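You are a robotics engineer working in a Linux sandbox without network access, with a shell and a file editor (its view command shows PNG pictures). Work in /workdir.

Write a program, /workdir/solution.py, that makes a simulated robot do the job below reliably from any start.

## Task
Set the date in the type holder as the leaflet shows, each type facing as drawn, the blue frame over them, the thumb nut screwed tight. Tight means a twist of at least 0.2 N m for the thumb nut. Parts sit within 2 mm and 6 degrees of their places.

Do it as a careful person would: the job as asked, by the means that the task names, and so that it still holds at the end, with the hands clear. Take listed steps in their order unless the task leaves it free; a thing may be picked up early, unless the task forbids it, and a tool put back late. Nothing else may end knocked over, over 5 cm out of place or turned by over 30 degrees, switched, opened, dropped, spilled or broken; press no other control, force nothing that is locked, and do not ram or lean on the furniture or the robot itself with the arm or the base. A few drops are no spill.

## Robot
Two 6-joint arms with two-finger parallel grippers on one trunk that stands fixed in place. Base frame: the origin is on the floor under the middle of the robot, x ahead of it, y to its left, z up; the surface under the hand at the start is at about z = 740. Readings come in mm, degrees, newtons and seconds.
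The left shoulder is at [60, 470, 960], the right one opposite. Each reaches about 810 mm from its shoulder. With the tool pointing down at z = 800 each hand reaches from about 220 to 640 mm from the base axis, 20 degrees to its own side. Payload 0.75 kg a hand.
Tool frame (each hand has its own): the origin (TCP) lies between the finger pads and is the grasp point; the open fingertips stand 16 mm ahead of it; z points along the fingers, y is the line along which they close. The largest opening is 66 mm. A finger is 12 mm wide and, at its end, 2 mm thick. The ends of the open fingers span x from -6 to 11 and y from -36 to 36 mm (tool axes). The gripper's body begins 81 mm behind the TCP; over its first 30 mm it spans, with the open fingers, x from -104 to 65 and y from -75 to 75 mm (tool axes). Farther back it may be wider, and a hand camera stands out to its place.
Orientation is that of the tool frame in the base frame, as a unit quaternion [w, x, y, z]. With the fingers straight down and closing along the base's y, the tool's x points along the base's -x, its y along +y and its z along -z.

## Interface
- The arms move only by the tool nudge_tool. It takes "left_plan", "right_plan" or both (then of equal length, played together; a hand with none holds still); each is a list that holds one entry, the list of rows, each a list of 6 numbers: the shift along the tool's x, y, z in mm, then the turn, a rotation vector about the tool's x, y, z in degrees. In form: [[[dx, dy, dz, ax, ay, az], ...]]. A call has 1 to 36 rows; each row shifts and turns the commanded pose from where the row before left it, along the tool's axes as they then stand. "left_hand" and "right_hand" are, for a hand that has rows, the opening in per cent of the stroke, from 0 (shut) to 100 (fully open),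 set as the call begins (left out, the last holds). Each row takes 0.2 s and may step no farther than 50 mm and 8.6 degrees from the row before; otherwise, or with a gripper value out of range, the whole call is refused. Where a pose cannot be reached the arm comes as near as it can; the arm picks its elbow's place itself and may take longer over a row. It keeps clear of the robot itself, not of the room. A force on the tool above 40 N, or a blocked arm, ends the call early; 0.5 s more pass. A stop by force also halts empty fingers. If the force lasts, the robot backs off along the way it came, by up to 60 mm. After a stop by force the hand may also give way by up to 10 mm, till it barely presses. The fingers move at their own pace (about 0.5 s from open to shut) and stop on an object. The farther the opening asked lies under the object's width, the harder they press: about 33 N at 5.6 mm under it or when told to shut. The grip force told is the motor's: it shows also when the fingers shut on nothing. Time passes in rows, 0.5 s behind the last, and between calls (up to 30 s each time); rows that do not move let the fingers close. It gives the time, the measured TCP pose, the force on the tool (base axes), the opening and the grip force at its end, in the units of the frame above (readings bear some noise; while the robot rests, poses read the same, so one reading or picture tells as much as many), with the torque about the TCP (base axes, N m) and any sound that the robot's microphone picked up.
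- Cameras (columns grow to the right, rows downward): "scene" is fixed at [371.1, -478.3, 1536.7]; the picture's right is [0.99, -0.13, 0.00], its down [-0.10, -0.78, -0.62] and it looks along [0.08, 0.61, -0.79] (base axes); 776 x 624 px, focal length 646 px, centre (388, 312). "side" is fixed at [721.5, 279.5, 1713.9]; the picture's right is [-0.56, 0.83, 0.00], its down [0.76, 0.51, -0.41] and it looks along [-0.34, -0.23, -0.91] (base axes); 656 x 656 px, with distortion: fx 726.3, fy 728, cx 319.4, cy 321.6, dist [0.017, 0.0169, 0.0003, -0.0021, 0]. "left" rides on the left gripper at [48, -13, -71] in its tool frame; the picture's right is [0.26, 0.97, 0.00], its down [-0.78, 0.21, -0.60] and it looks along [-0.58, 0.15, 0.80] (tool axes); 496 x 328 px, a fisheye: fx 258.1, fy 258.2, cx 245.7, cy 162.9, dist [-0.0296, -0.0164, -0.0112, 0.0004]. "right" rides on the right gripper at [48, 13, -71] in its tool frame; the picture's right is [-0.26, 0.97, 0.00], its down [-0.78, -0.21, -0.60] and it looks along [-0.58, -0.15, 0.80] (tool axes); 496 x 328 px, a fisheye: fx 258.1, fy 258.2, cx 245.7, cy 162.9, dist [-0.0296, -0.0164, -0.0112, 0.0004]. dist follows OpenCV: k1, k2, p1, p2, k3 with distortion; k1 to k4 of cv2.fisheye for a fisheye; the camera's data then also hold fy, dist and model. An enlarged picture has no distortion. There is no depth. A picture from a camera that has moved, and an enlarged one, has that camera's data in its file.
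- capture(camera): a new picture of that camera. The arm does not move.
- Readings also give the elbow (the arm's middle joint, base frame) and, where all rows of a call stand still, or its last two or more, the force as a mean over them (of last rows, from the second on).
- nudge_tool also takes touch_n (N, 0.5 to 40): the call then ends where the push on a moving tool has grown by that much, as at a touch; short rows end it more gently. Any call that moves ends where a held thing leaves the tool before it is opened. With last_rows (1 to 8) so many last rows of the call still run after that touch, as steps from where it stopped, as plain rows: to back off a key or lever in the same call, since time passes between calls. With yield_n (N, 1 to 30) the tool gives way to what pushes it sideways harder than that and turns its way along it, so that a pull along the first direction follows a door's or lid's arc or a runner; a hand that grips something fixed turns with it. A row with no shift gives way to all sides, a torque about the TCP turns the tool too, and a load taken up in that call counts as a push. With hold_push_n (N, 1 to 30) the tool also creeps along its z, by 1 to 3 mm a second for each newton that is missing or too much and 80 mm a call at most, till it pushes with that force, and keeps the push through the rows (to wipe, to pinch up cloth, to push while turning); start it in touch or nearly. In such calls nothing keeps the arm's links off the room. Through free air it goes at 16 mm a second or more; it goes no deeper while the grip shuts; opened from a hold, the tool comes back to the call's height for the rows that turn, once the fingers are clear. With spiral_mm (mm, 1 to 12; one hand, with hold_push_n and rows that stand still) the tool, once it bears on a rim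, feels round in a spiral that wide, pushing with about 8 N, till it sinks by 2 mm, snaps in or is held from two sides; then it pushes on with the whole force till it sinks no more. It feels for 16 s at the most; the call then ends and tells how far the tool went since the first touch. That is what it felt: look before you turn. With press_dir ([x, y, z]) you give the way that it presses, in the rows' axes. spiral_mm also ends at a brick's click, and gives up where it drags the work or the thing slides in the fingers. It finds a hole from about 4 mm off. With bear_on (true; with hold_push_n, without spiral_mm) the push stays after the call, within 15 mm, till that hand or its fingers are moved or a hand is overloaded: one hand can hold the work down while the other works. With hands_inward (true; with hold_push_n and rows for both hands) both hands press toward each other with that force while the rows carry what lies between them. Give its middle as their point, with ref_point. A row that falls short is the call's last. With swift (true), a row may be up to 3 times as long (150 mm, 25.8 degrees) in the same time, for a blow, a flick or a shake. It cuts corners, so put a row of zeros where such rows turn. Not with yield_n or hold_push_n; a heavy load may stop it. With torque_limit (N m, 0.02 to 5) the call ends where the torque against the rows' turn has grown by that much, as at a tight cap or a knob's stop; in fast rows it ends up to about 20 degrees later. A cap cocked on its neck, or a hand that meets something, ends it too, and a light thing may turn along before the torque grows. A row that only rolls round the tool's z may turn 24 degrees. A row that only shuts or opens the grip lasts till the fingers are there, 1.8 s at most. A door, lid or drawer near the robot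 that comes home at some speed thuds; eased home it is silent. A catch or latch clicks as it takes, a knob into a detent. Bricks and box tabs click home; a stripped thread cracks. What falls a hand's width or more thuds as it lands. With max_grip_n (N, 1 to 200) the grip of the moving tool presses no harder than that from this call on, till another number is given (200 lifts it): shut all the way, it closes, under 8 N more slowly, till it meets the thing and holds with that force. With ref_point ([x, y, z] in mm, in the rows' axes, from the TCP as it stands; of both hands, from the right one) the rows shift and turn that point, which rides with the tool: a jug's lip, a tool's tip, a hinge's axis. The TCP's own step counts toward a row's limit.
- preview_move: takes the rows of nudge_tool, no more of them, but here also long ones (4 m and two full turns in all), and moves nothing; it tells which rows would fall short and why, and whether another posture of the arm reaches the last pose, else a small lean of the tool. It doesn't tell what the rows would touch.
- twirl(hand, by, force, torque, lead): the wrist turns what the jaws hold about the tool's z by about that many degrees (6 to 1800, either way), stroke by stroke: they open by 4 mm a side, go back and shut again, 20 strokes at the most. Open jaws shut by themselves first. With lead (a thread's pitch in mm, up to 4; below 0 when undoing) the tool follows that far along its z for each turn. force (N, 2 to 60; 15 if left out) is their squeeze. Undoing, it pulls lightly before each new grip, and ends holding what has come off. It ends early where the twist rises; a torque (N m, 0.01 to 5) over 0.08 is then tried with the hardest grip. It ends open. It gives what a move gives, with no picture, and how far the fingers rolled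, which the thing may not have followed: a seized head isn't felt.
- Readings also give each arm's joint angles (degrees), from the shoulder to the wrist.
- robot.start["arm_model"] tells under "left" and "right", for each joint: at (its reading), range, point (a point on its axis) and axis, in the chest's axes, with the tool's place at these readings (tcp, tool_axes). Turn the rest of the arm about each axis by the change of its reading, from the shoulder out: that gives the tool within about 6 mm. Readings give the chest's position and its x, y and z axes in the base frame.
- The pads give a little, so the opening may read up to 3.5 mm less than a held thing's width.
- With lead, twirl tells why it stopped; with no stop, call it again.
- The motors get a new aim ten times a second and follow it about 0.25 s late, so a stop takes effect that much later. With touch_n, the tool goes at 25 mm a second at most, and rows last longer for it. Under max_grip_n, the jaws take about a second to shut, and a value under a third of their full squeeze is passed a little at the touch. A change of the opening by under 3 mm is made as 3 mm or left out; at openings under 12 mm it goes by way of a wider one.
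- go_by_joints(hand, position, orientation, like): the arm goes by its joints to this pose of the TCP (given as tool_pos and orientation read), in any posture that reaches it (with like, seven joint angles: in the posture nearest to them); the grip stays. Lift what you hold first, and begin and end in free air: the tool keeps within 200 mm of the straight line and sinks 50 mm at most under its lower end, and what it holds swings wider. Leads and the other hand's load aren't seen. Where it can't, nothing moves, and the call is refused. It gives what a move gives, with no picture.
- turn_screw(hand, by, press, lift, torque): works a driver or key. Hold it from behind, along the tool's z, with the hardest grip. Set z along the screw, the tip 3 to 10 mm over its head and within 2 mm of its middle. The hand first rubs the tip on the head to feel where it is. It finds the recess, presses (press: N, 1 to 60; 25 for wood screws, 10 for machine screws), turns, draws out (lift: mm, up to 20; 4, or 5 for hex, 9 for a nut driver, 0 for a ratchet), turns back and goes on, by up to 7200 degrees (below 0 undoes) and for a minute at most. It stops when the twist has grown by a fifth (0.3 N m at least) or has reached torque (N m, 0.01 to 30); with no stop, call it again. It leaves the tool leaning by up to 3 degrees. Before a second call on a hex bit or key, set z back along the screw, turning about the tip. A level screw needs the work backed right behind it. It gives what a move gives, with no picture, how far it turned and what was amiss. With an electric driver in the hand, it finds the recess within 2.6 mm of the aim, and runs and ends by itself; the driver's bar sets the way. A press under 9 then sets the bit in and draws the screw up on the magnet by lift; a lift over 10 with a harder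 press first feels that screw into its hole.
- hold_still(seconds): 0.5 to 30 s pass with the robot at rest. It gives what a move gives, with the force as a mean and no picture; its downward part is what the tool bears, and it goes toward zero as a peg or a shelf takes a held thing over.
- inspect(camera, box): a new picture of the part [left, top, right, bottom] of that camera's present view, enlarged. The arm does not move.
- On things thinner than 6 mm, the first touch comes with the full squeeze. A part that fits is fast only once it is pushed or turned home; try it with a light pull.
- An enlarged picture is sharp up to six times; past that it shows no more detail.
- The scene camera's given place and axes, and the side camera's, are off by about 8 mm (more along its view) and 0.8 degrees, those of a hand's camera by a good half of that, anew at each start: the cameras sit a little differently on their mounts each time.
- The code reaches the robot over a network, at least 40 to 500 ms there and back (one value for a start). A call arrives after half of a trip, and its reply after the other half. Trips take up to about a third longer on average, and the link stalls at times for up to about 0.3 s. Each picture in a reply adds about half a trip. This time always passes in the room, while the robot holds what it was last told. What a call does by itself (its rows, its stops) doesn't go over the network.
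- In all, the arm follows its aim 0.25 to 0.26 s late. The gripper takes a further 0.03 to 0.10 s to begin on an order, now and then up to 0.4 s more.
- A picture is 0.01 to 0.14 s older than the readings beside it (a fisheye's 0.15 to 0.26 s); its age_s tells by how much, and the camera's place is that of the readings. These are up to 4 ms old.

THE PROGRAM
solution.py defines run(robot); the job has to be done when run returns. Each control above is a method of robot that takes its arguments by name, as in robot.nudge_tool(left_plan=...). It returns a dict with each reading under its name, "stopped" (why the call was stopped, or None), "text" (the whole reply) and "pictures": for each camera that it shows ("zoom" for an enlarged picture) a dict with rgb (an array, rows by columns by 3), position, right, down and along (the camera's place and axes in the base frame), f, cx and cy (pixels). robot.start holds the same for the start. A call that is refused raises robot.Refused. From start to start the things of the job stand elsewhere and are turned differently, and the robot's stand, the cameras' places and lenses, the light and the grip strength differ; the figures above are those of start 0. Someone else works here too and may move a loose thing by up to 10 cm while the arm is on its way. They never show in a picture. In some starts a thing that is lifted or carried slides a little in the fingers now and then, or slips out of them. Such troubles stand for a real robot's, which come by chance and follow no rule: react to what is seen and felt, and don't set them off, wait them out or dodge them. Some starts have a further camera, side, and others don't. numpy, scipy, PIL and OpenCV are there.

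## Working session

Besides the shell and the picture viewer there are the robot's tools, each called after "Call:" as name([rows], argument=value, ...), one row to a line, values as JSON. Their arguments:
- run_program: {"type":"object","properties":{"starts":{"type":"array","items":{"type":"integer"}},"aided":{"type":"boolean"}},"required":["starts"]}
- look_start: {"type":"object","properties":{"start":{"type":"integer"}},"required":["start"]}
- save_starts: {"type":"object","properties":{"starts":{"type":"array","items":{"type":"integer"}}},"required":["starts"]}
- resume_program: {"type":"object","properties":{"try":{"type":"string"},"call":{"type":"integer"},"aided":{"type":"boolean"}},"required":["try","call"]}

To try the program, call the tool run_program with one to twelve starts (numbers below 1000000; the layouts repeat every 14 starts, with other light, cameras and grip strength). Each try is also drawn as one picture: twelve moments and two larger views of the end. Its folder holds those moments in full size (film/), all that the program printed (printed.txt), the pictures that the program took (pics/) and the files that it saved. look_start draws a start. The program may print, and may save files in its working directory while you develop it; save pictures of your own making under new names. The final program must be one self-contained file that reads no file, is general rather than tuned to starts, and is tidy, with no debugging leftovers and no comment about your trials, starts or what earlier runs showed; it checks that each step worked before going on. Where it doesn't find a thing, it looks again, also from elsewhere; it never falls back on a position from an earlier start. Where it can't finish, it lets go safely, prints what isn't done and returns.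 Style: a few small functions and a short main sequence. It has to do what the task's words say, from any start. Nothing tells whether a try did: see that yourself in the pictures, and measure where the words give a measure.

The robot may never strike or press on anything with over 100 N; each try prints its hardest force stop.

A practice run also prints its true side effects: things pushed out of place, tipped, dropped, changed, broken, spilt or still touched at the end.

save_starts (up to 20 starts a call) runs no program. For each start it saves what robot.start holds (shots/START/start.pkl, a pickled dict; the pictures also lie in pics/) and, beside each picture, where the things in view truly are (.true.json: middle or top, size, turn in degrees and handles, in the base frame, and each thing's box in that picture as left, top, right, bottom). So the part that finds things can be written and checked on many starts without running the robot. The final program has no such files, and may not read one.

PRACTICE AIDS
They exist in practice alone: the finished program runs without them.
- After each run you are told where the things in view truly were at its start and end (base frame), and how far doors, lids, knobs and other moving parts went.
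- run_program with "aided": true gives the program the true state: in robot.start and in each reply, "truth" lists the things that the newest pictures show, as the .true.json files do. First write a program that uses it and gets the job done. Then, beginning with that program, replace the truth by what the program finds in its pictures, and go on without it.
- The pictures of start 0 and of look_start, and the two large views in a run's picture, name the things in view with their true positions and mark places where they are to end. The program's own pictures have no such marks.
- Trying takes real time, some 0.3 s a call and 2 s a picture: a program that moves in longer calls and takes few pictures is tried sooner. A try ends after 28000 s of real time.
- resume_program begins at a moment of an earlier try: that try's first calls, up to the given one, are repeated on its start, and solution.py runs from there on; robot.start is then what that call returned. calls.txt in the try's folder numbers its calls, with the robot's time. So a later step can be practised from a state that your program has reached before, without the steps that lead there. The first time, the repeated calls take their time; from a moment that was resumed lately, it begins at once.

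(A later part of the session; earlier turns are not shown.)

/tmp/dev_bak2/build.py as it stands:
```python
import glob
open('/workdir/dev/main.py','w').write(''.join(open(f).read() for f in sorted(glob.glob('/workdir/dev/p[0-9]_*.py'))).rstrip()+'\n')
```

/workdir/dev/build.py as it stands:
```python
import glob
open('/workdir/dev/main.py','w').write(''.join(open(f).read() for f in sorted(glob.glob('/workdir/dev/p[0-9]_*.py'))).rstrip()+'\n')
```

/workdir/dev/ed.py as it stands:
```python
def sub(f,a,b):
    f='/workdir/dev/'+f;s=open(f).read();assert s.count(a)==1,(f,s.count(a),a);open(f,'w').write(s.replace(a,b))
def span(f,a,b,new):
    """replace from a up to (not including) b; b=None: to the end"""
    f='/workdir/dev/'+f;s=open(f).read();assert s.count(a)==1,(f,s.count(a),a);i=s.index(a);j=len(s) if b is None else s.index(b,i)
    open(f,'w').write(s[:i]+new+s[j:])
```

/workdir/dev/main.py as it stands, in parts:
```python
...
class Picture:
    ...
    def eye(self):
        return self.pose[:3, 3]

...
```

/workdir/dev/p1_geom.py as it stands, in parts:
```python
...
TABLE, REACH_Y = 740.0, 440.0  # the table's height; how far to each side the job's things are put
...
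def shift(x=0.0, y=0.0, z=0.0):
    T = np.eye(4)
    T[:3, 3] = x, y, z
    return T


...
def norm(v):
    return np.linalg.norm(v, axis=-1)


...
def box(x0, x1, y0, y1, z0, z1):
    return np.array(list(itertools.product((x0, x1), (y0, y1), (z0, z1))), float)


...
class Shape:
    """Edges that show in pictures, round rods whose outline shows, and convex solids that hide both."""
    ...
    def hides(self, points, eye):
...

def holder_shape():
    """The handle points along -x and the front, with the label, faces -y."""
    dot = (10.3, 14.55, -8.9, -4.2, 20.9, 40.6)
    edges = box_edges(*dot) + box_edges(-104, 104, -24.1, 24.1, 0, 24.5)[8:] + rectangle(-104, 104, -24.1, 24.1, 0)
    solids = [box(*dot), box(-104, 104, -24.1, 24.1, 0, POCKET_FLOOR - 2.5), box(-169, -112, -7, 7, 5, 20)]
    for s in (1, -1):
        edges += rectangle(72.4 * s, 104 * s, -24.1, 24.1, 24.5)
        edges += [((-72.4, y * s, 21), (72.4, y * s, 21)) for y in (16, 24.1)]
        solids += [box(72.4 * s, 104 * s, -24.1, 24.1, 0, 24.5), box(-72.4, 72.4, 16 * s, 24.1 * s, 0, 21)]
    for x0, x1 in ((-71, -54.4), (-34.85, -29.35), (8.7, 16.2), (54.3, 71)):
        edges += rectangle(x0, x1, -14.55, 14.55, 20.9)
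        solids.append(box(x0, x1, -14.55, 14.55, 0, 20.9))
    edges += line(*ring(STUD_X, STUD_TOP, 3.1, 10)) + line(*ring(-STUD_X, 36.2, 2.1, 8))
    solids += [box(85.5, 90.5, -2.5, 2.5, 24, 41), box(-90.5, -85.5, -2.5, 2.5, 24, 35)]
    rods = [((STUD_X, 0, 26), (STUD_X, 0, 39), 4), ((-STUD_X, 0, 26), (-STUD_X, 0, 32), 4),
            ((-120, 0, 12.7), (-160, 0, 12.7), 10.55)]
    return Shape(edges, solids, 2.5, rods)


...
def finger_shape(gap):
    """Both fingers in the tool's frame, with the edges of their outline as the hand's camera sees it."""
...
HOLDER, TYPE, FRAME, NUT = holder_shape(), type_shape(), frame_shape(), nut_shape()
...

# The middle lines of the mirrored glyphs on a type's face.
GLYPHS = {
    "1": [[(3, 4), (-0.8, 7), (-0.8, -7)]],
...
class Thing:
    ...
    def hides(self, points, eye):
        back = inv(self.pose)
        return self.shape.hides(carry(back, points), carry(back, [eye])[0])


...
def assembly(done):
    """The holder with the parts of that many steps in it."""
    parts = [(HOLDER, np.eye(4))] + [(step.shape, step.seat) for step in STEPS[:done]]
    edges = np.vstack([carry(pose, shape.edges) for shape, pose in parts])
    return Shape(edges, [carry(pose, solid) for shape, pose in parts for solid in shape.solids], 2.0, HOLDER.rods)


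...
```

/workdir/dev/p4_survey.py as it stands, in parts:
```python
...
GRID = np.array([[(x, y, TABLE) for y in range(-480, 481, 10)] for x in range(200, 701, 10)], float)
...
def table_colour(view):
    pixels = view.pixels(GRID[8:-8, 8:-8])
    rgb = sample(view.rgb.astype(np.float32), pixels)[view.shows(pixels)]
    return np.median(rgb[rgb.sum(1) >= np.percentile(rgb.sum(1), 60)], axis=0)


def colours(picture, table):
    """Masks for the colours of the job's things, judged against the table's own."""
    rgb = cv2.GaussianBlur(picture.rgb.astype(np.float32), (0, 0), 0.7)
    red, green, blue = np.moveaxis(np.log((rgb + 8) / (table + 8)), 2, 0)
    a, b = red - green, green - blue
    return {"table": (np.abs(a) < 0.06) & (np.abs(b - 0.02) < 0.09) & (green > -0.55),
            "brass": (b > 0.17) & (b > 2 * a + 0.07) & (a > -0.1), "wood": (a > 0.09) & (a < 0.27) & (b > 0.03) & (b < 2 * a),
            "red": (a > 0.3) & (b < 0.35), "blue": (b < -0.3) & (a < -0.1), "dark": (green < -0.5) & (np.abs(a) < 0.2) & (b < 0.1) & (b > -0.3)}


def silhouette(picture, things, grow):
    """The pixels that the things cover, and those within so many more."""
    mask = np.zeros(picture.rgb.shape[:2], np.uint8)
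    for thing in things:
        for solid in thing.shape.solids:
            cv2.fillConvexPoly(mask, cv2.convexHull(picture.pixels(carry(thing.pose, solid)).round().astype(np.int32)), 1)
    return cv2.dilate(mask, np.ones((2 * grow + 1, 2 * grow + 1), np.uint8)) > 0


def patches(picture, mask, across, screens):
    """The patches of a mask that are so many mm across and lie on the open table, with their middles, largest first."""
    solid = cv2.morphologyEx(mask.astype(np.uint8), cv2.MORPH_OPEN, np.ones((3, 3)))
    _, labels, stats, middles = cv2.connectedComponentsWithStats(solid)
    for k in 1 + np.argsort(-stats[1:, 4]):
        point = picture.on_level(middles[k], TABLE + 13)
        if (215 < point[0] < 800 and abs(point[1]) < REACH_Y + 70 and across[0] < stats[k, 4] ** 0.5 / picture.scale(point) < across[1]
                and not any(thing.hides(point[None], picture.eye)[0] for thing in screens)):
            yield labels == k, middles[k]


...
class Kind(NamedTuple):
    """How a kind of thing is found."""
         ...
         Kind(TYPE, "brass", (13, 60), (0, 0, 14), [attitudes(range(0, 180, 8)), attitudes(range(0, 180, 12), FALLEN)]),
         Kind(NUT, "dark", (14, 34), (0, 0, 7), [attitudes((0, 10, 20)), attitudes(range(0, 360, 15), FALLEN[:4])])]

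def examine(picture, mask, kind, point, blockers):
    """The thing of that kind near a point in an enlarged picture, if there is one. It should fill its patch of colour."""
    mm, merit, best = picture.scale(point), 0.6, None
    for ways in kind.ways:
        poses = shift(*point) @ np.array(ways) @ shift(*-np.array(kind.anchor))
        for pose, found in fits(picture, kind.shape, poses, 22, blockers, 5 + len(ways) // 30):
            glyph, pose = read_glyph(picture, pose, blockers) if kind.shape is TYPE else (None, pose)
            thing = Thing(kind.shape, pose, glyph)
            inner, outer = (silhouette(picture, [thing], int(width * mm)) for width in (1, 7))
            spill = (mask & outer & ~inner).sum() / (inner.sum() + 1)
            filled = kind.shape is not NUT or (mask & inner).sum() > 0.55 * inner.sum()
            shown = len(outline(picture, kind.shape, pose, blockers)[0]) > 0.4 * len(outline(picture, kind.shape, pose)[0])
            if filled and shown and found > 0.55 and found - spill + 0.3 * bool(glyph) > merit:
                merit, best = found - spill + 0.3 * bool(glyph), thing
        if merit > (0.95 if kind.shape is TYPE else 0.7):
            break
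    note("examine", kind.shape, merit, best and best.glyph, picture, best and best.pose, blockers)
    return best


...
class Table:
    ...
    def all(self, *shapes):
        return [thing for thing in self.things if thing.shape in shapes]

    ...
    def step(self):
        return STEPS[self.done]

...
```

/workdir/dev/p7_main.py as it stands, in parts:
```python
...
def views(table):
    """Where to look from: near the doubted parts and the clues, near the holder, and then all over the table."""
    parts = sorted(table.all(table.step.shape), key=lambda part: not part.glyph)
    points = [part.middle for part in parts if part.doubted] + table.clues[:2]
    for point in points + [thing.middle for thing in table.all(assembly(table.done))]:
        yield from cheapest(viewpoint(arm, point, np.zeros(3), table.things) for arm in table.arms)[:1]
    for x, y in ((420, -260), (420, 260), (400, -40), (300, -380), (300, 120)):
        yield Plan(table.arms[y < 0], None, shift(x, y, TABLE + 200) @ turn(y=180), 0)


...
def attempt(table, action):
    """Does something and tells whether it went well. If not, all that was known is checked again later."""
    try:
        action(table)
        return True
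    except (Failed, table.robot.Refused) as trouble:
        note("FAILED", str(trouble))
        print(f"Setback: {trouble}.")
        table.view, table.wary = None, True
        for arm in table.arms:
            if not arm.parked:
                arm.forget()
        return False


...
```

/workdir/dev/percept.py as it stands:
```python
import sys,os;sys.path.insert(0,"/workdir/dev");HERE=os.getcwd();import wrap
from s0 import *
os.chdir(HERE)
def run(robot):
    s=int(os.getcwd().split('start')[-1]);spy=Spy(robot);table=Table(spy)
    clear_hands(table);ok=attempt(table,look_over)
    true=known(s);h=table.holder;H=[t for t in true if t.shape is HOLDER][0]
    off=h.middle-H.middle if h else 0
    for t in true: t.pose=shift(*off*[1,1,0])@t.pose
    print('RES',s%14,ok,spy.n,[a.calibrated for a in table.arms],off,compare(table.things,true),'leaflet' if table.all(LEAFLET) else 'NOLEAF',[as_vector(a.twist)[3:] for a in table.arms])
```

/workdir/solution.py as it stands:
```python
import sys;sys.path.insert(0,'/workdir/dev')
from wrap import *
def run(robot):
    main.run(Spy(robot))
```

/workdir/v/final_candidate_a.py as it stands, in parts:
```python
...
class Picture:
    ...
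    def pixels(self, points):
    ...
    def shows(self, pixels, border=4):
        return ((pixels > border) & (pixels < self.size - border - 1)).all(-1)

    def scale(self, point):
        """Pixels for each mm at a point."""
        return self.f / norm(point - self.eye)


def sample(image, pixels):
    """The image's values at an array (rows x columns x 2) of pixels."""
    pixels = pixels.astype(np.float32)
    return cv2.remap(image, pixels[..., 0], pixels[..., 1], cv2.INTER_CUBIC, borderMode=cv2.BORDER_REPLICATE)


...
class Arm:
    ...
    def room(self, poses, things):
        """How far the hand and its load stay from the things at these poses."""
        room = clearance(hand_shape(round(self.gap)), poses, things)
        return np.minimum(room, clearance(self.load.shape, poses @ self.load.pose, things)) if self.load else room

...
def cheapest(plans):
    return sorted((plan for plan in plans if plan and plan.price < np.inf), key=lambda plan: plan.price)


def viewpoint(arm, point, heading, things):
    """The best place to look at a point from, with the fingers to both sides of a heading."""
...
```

```bash
cd /workdir; cat dev/lg.sh; grep -n "FAILED" -B3 runs/041_start71/log.txt runs/041_start69/log.txt | cut -c1-230; grep -h "MOVE\|nip" runs/041_start71/log.txt | cut -c1-150
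```

```text
#!/bin/bash
# lg.sh run from to [exclude-regex]
awk -v a=$2 -v b=$3 '{ if (match($0,/^\[[0-9]+\]/)) n=substr($0,2,RLENGTH-2)+0; if (n>=a && n<=b) print }' /workdir/runs/$1/log.txt | grep -v "${4:-^$}" | cut -c1-${W:-170}
runs/041_start71/log.txt-97-[188] MOVE 3 set_down TYPE 2 [ 350.1 -355.5  754.5] right 30.44 0.00 19.30 [330. -40. 740.   0.   0.  20.]
runs/041_start71/log.txt-98-[191] sight 63 right TYPE 0.87 gap 42.20 in tool [ -7.8  -9.3 100.8] moved [  4.6 -10.1   0.9  -0.    0.    1.5]
runs/041_start71/log.txt-99-[193] sight 64 right TYPE 0.00 gap 42.20 in tool [-0.6 -0.8 60. ] moved [-0.  0.  0.  0. -0. -0.]
runs/041_start71/log.txt:100:[193] FAILED a part is not where it was
--
runs/041_start69/log.txt-40-[69] sight 27 right TYPE 0.89 gap 38.30 in tool [15.5 -3.1 88.9] moved [-0.5 -3.9  4.6 -0.   0.  -0.5]
runs/041_start69/log.txt-41-[71] sight 28 right TYPE 0.85 gap 38.30 in tool [ 7.  -1.  55.4] moved [ 0.6  1.  -0.4  0.   0.   0. ]
runs/041_start69/log.txt-42-[76] sight 29 right TYPE 0.64 gap 30.40 in tool [ 7.  -1.6 30.1] moved [ 0.9  1.1  0.3 -0.  -0.   0.1]
runs/041_start69/log.txt:43:[76] FAILED a type is not the one expected
--
runs/041_start69/log.txt-135-[267] sight 87 right TYPE 0.91 gap 34.30 in tool [-0.5 -2.4 36.1] moved [-0.1  2.   0.9  0.5 -0.   0.2]
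runs/041_start69/log.txt-136-[273] grip 19.10 19.30 [-0.2 -0.1 -0.4  0.3  0.   0.2]
runs/041_start69/log.txt-137-[274] REPLY nudge_tool stopped in row 7 (right hand): the held thing left the tool; the commanded pose is now the measured one
runs/041_start69/log.txt:138:[274] FAILED the right arm was stopped: stopped in row 7 (right hand): the held thing left the tool; the commanded pose is now the measured one
[31] MOVE 0 fit TYPE 2 [295.9 -19.6 754.5] left 20.02 0.00 19.30 [44.5  0.  12.   0.   0.   0. ]
[66] MOVE 1 set_down TYPE 7 [ 438.3 -161.9  760.1] right 39.51 34.81 15.40 [350. -20. 740.   0.   0.   0.]
[89] MOVE 1 fit TYPE 7 [349.4 -17.6 754.5] left 19.05 0.00 19.30 [26.  0. 12.  0.  0.  0.]
[128] MOVE 2 set_down TYPE None [ 521.9 -337.5  748. ] right 63.10 40.00 19.30 [350. -20. 740.   0.   0. -80.]
[155] MOVE 2 fit TYPE 1 [352.5 -12.5 754.5] left 17.29 0.00 19.30 [-1.1  0.  12.   0.   0.   0. ]
[188] MOVE 3 set_down TYPE 2 [ 350.1 -355.5  754.5] right 30.44 0.00 19.30 [330. -40. 740.   0.   0.  20.]
[219] MOVE 3 set_down TYPE 2 [ 434.1 -419.5  754.5] right 35.25 0.00 15.40 [330. -40. 740.   0.   0.  80.]
[248] MOVE 3 fit TYPE 2 [327.6 -44.  754.5] left 27.13 0.00 19.30 [-19.6   0.   12.    0.    0.    0. ]
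[283] MOVE 4 set_down TYPE K [ 692.4 -284.7  754.5] right 55.40 40.00 15.40 [470.  60. 740.   0.   0. 180.]
[309] MOVE 4 fit TYPE K [471.4  63.9 754.5] left 1.20 0.00 19.30 [-44.6   0.   12.    0.    0.    0. ]
[342] MOVE 5 fit FRAME None [513.2 313.  758.5] left 20.00 0.00 41.40 [ 0.  0. 25.  0.  0.  0.]
[381] MOVE 6 set_down NUT None [544.9 117.6 746. ] left 53.52 10.00 27 [ 470.  120.  740.   -0.   -0. -160.]
[411] MOVE 6 fit NUT None [465.9 120.8 746. ] left 16.02 0.00 27 [ 88.    0.   37.7  -0.   -0.  -90. ]
[534] nip 0.08 [0.0, 0.04, -0.06, 0.31, 0.28, 0.38, 0.38] [26.0, 25.6, 25.1, 25.0, 25.0, 25.0, 25.0] 29.40
```

```bash
cd /workdir; ls -d runs/02[4-9]* runs/03[0-7]*| tr '\n' ' '; echo; grep -h "MOVE 6\|FAILED\|stroke\|nip" runs/034_start65/log.txt | tail -42 | cut -c1-130; for r in runs/03[3567]*; do echo $r; head -c 600 $r/printed.txt; done
```

```text
runs/024_start20 runs/024_start29 runs/025_start20 runs/026_start20 runs/027_start20 runs/028_start20 runs/029_start42 runs/029_start44 runs/029_start46 runs/029_start47 runs/030_start44 runs/031_start53 runs/031_start55 runs/031_start57 runs/032_start58 runs/033_start58 runs/034_start61 runs/034_start63 runs/034_start65 runs/034_start68 runs/035_start65 runs/037_start65 
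[34] FAILED a part is not where it was
[437] MOVE 6 set_down NUT None [612.2  70.8 746. ] left 103.66 30.00 27 [ 410. -120.  740.    0.    0.  -40.]
[462] MOVE 6 fit NUT None [ 413.8 -122.2  746. ] right 32.20 0.00 27 [  88.     0.    37.7   -0.    -0.  -150. ]
[514] stroke 8.42 False False 25.10 144.33 [459.3 -47.5 799.1] [13.1, 12.0, 0.3]
[522] stroke 6.16 False False 25.10 153.34 [459.3 -46.7 798.4] [5.0, 5.3, 1.0]
[531] stroke 5.21 False False 25.20 135.34 [459.1 -46.9 796.4] [-8.9, -9.9, 0.6]
[538] stroke 4.24 False False 25.10 156.76 [455.8 -50.8 796.2] [-5.6, -8.4, 0.3]
[550] stroke 3.33 False False 27.00 149.27 [455.5 -51.4 795.1] [6.2, 6.2, 0.3]
[562] stroke 2.21 False False 25.20 137.12 [453.5 -56.  793.1] [-6.6, -6.1, 1.2]
[572] stroke 1.12 False True 25.20 76.89 [451.7 -58.4 792. ] [-6.9, -7.0, 0.7]
[581] stroke -0.04 True False 26.50 -70.77 [443.1 -51.7 793. ] [-4.6, -2.7, -0.3]
[589] stroke 0.68 True False 23.40 -64.36 [444.1 -48.2 792. ] [9.5, 12.6, 1.0]
[601] stroke 0.63 True False 25.40 -64.06 [451.  -46.1 793.3] [-3.3, -3.2, -1.8]
[612] stroke 0.82 True False 13.00 -65.42 [465.1 -64.1 791.9] [-1.1, -5.1, 4.7]
[620] stroke 0.49 True False 24.20 -65.60 [463.  -56.6 790. ] [7.4, 3.5, 6.5]
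[631] stroke 0.38 True False 0.00 -84.61 [470.9 -64.  794.3] [-7.8, -8.6, -0.3]
[642] stroke 0.43 True False 25.40 -65.28 [462.4 -54.2 793.8] [0.6, -3.0, 0.0]
[651] stroke -1.00 True False 13.00 -64.92 [467.6 -61.7 790.7] [-4.4, -7.7, -3.4]
[661] stroke 0.33 True False 26.60 -64.12 [459.9 -42.8 790.5] [11.4, 10.9, 1.9]
[662] FAILED the nut did not get tight
[685] MOVE 6 drag shape None [404.3  28.3 760.5] left 6.42 0.00 47.60 [400.4  -6.2 740.    0.   -0.  -48.8]
[729] MOVE 6 tighten NUT None [469.3 -65.2 773.1] right 0.00 0.00 27 [ 88.    0.   37.7   0.    0.  -30. ]
[739] stroke 2.72 False True 25.30 -133.21 [428.6 -69.7 790.8] [-2.8, -2.1, -0.3]
[750] stroke 2.22 True True 25.20 -132.01 [426.  -69.2 792.5] [-1.1, -3.0, 0.6]
runs/033_start58
{} roll 145.1 pos [517.6, 156.8, 791.3] tq [0.02, 0.04, -0.01] gap 40.8 None
{} roll 149.2 pos [517.4, 157.7, 791.9] tq [0.01, 0.0, -0.11] gap 40.8 None
{'left_hand': 0} roll 149.5 pos [517.2, 157.6, 791.9] tq [-0.02, 0.11, -0.05] gap 25.2 None
{} roll 150.1 pos [517.2, 157.5, 791.9] tq [-0.05, -0.08, -0.18] gap 25.2 None
{} roll 150.8 pos [517.2, 157.4, 791.9] tq [-0.01, 0.2, -0.24] gap 25.0 None
{} roll 151.7 pos [517.2, 157.3, 791.9] tq [0.03, 0.1, -0.3] gap 25.0 None
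{} roll 152.7 pos [517.2, 157.2, 791.9] tq [0.06, -0.04, -0.34] gap 25.0 None
{} roll 153.8 pos [516.9, 157.1, 791.9] tq [-0runs/035_start65
 -142.9 [446.8, -58.0, 792.3] tq 0.17 F [-4.3, -5.5, 0.3] gap 25.8 21.0 
 -140.0 [446.7, -57.9, 792.3] tq 0.37 F [-10.4, -11.5, 0.4] gap 25.8 21.0 
 -137.4 [446.6, -57.8, 792.3] tq 0.42 F [1.8, 1.3, 0.1] gap 26.0 21.1 
 -134.3 [446.6, -57.6, 792.3] tq 0.4 F [-2.8, -3.2, -0.3] gap 26.4 21.5 
 -131.5 [447.1, -57.6, 792.3] tq 0.4 F [8.6, 8.4, 0.1] gap 26.6 21.1 
 -128.2 [447.9, -57.5, 792.4] tq 0.3 F [7.9, 8.3, 0.0] gap 26.8 21.2 
 -125.2 [447.0, -57.2, 792.6] tq 0.3 F [-0.5, -1.7, 0.4] gap 27.0 21.2 
 -122.1 [447.5, -57.1, 792.6] tq 0.32 F [3.9, 3.7, 0.6] gap 27.0 21.0 
 -119.0 [446.9, -57.1, 79runs/037_start65
94.0 -0.12 26.8
90.0 -0.13 26.2
86.0 -0.08 25.4
82.0 -0.24 25.2
78.0 -0.29 25.1
75.0 -0.3 25.1
70.0 -0.24 25.1
67.0 -0.25 25.1
-0.08 25.1
Setback: the right arm was stopped: stopped in row 4 (right hand): the force on the tool passed its limit at 40 N (the readings are from after the stop); the commanded pose is now the measured one.
Setback: the right arm was stopped: stopped in row 23 (right hand): the held thing left the tool; the commanded pose is now the measured one.
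7
```

```bash
cd /workdir; for r in 029_start44 029_start47 030_start44 031_start57 028_start20 027_start20 026_start20 025_start20; do echo "== $r"; grep -h "MOVE 6\|FAILED\|stroke" runs/$r/log.txt | tail -8 | cut -c1-120; done; grep -il "upside" runs/*/printed.txt runs/*/log.txt /tmp/*.py dev/*.py 2>/dev/null
```

```text
== 029_start44
[630] FAILED a part was not found
[663] FAILED a part was not found
[699] FAILED a part was not found
[732] FAILED a part was not found
[768] FAILED a part was not found
[804] FAILED a part was not found
[837] FAILED a part was not found
[873] FAILED a part was not found
== 029_start47
[205] FAILED there is no way to reach the part and its seat
[207] FAILED there is no way to reach the part and its seat
[209] FAILED there is no way to reach the part and its seat
[211] FAILED there is no way to reach the part and its seat
[213] FAILED there is no way to reach the part and its seat
[215] FAILED there is no way to reach the part and its seat
[217] FAILED there is no way to reach the part and its seat
[219] FAILED there is no way to reach the part and its seat
== 030_start44
== 031_start57
[37] FAILED a part is not where it was
[106] FAILED the left arm was stopped: stopped in row 9 (left hand): the held thing left the tool; the commanded pose is
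[305] FAILED a part has been moved
[384] FAILED the left arm was stopped: stopped in row 6 (left hand): the held thing left the tool; the commanded pose is
[455] FAILED the left arm was stopped: stopped in row 6 (left hand): the held thing left the tool; the commanded pose is
[765] FAILED the right arm was stopped: stopped in row 8 (right hand): the held thing left the tool; the commanded pose 
[809] FAILED the fingers did not close on the part as planned
== 028_start20
== 027_start20
== 026_start20
== 025_start20
```

```bash
cd /workdir/dev; cat > /tmp/e1.py <<'E'
from ed import *
sub('p4_survey.py','''    pixels = view.pixels(GRID[8:-8, 8:-8])
    rgb = sample(view.rgb.astype(np.float32), pixels)[view.shows(pixels)]
''','''    rgb, pixels = view.rgb.astype(np.float32), view.pixels(GRID[8:-8, 8:-8])
    rgb = sample(rgb, pixels)[view.shows(pixels)] if view.shows(pixels).sum() > 50 else rgb.reshape(-1, 3)
''')
sub('p4_survey.py','''"""Masks for the colours of the job's things, judged against the table's own."""''',
 '''"""Masks for the colours of the job's things, judged against the table's own. Grey is colder than a shadow."""''')
span('p4_survey.py','''    return {"table": (np.abs(a)''','''

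def silhouette''','''    return {"table": (np.abs(a) < 0.06) & (np.abs(b - 0.02) < 0.09) & (green > -0.55),
            "brass": (b > 0.17) & (b > 2 * a + 0.07) & (a > -0.1),
            "wood": (a > 0.09) & (a < 0.27) & (b > 0.03) & (b < 2 * a),
            "red": (a > 0.3) & (b < 0.35),
            "blue": (b < -0.3) & (a < -0.1),
            "grey": (green < np.where(b < -0.06, -0.15, -0.7)) & (np.abs(a) < 0.2) & (np.abs(b + 0.1) < 0.2)}
''')
sub('p4_survey.py','Kind(NUT, "dark", (14, 34)','Kind(NUT, "grey", (12, 34)')
sub('p4_survey.py','> 0.55 * inner.sum()','> 0.5 * inner.sum()')
sub('p4_survey.py','''        if (215 < point[0] < 800 and abs(point[1]) < REACH_Y + 70 and across[0] < stats[k, 4] ** 0.5 / picture.scale(point) < across[1]
                and not any(thing.hides(point[None], picture.eye)[0] for thing in screens)):
''','''        size, screened = stats[k, 4] ** 0.5 / picture.scale(point), any(s.hides(point[None], picture.eye)[0] for s in screens)
        if 215 < point[0] < 800 and abs(point[1]) < REACH_Y + 70 and across[0] < size < across[1] and not screened:
''')
span('p7_main.py','''    parts = sorted(table.all(table.step.shape), key''','''    for x, y in ((420, -260)''','''    parts = sorted(table.all(table.step.shape), key=lambda part: not part.glyph)
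    clues = sorted(table.clues, key=lambda point: norm(point[:2] - (400, 0)))[:2]
    unknown = [Thing(UNKNOWN, shift(x, y, TABLE)) for x, y, _ in clues]
    points = [part.middle for part in parts if part.doubted] + clues
    for point in points + [thing.middle for thing in table.all(assembly(table.done))]:
        yield from cheapest(viewpoint(arm, point, np.zeros(3), table.things + unknown) for arm in table.arms)[:1]
''')
E
./py /tmp/e1.py; grep -n "STAND = " -B3 -A3 p1_geom.py; grep -n "def hand_shape" -A7 p1_geom.py; grep -n "class Shape" -A14 p1_geom.py | head -5
```

```text
287-
288-STEPS = [Step("type " + glyph, TYPE, glyph, shift(x, 0, POCKET_FLOOR)) for glyph, x in DATE]
289-STEPS += [Step("frame", FRAME, None, shift(z=FRAME_SEAT)), Step("thumb nut", NUT, None, shift(STUD_X, 0, NUT_START))]
290:STAND = Thing(Shape([((0, 0, 0), (0, 0, 1))], [box(-300, 208, -700, 700, 0, 840)], 1.0), np.eye(4))  # the robot's own
291-
292-
293-@functools.cache
245:def hand_shape(gap):
246-    """The fingers, their carriers, the camera and the gripper's body."""
247-    carriers = [box(-32, 32, s * gap / 2, s * (gap / 2 + 44), -81, -42) for s in (1, -1)]
248-    body = [box(28, 70, -36, 36, -110, -62), box(-108, 60, -78, 78, -200, -78)]
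249-    return Shape([((0, 0, 0), (0, 0, 1))], finger_shape(gap).solids + carriers + body, 1.0)
250-
251-
252-HOLDER, TYPE, FRAME, NUT = holder_shape(), type_shape(), frame_shape(), nut_shape()
135:class Shape:
136-    """Edges that show in pictures, round rods whose outline shows, and convex solids that hide both."""
137-
138-    def __init__(self, edges, solids, spacing, rods=(), twins=(np.eye(4),)):
139-        self.points, self.ways = along(edges, spacing)
```

```bash
cd /workdir/dev; cat > /tmp/e2.py <<'E'
from ed import *
sub('p1_geom.py','''STAND = Thing(Shape([((0, 0, 0), (0, 0, 1))], [box(-300, 208, -700, 700, 0, 840)], 1.0), np.eye(4))  # the robot's own
''','''STAND = Thing(bulk(box(-300, 208, -700, 700, 0, 840)), np.eye(4))  # the robot's own
''')
sub('p1_geom.py','''    return Shape([((0, 0, 0), (0, 0, 1))], finger_shape(gap).solids + carriers + body, 1.0)
''','''    return bulk(*finger_shape(gap).solids, *carriers, *body)
''')
sub('p1_geom.py','''def holder_shape():''','''def bulk(*solids):
    """A shape that only takes up room."""
    return Shape([((0, 0, 0), (0, 0, 1))], solids, 1.0)


def holder_shape():''')
sub('p1_geom.py','''
# The middle lines of''','''UNKNOWN = bulk(box(-60, 60, -60, 60, 0, 100))  # the room that is left round a thing not made out

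# The middle lines of''')
sub('p7_main.py','''    except (Failed, table.robot.Refused) as trouble:''','''    except (Failed, table.robot.Refused, ValueError, IndexError) as trouble:''')
E
./py /tmp/e2.py; python3 build.py; cd ..; for d in 041_start67 029_start44 038_start60 038_start62; do dev/py dev/mock.py /workdir/runs/$d; done
```

```text
67 11 7s 0 HOLDER:1/0/1 1:1/0/0 K:4/0/0 2:6/0/0 7:5/0/0 2:3/0/2 FRAME:4/0/0 NUT:3/0/0 5:3/0/0 BOARD:9/0/0 3:3/1/0 REST:4/0/0
44 2 7s 0 HOLDER:15/0/2 1:15/0/1 K:10/0/1 2:9/0/1 7:11/0/2 2:11/0/1 FRAME:21/0/1 NUT:19/0/1 5:10/1/1 BOARD:10/0/1 3:9/0/1 EXTRA RESTNone[624.2 280.7 743.8]
60 4 8s 1 HOLDER:23/0/1 1:17/0/0 K:17/0/0 2:14/0/0 7:23/0/0 2:20/0/0 FRAME:32/0/1 NUT:25/0/1 5:19/0/0 BOARD:10/0/1 3:17/0/0 REST:32/0/1
62 6 7s 0 HOLDER:3/0/1 1:3/0/0 K:3/0/0 2:0/0/0 7:3/0/1 2:3/0/1 FRAME:5/0/0 NUT:3/0/0 5:2/0/0 BOARD:1/0/0 3:1/1/0 REST:5/0/0
```

```bash
cd /workdir; cp dev/percept.py solution.py
```

```text
(no output)
```

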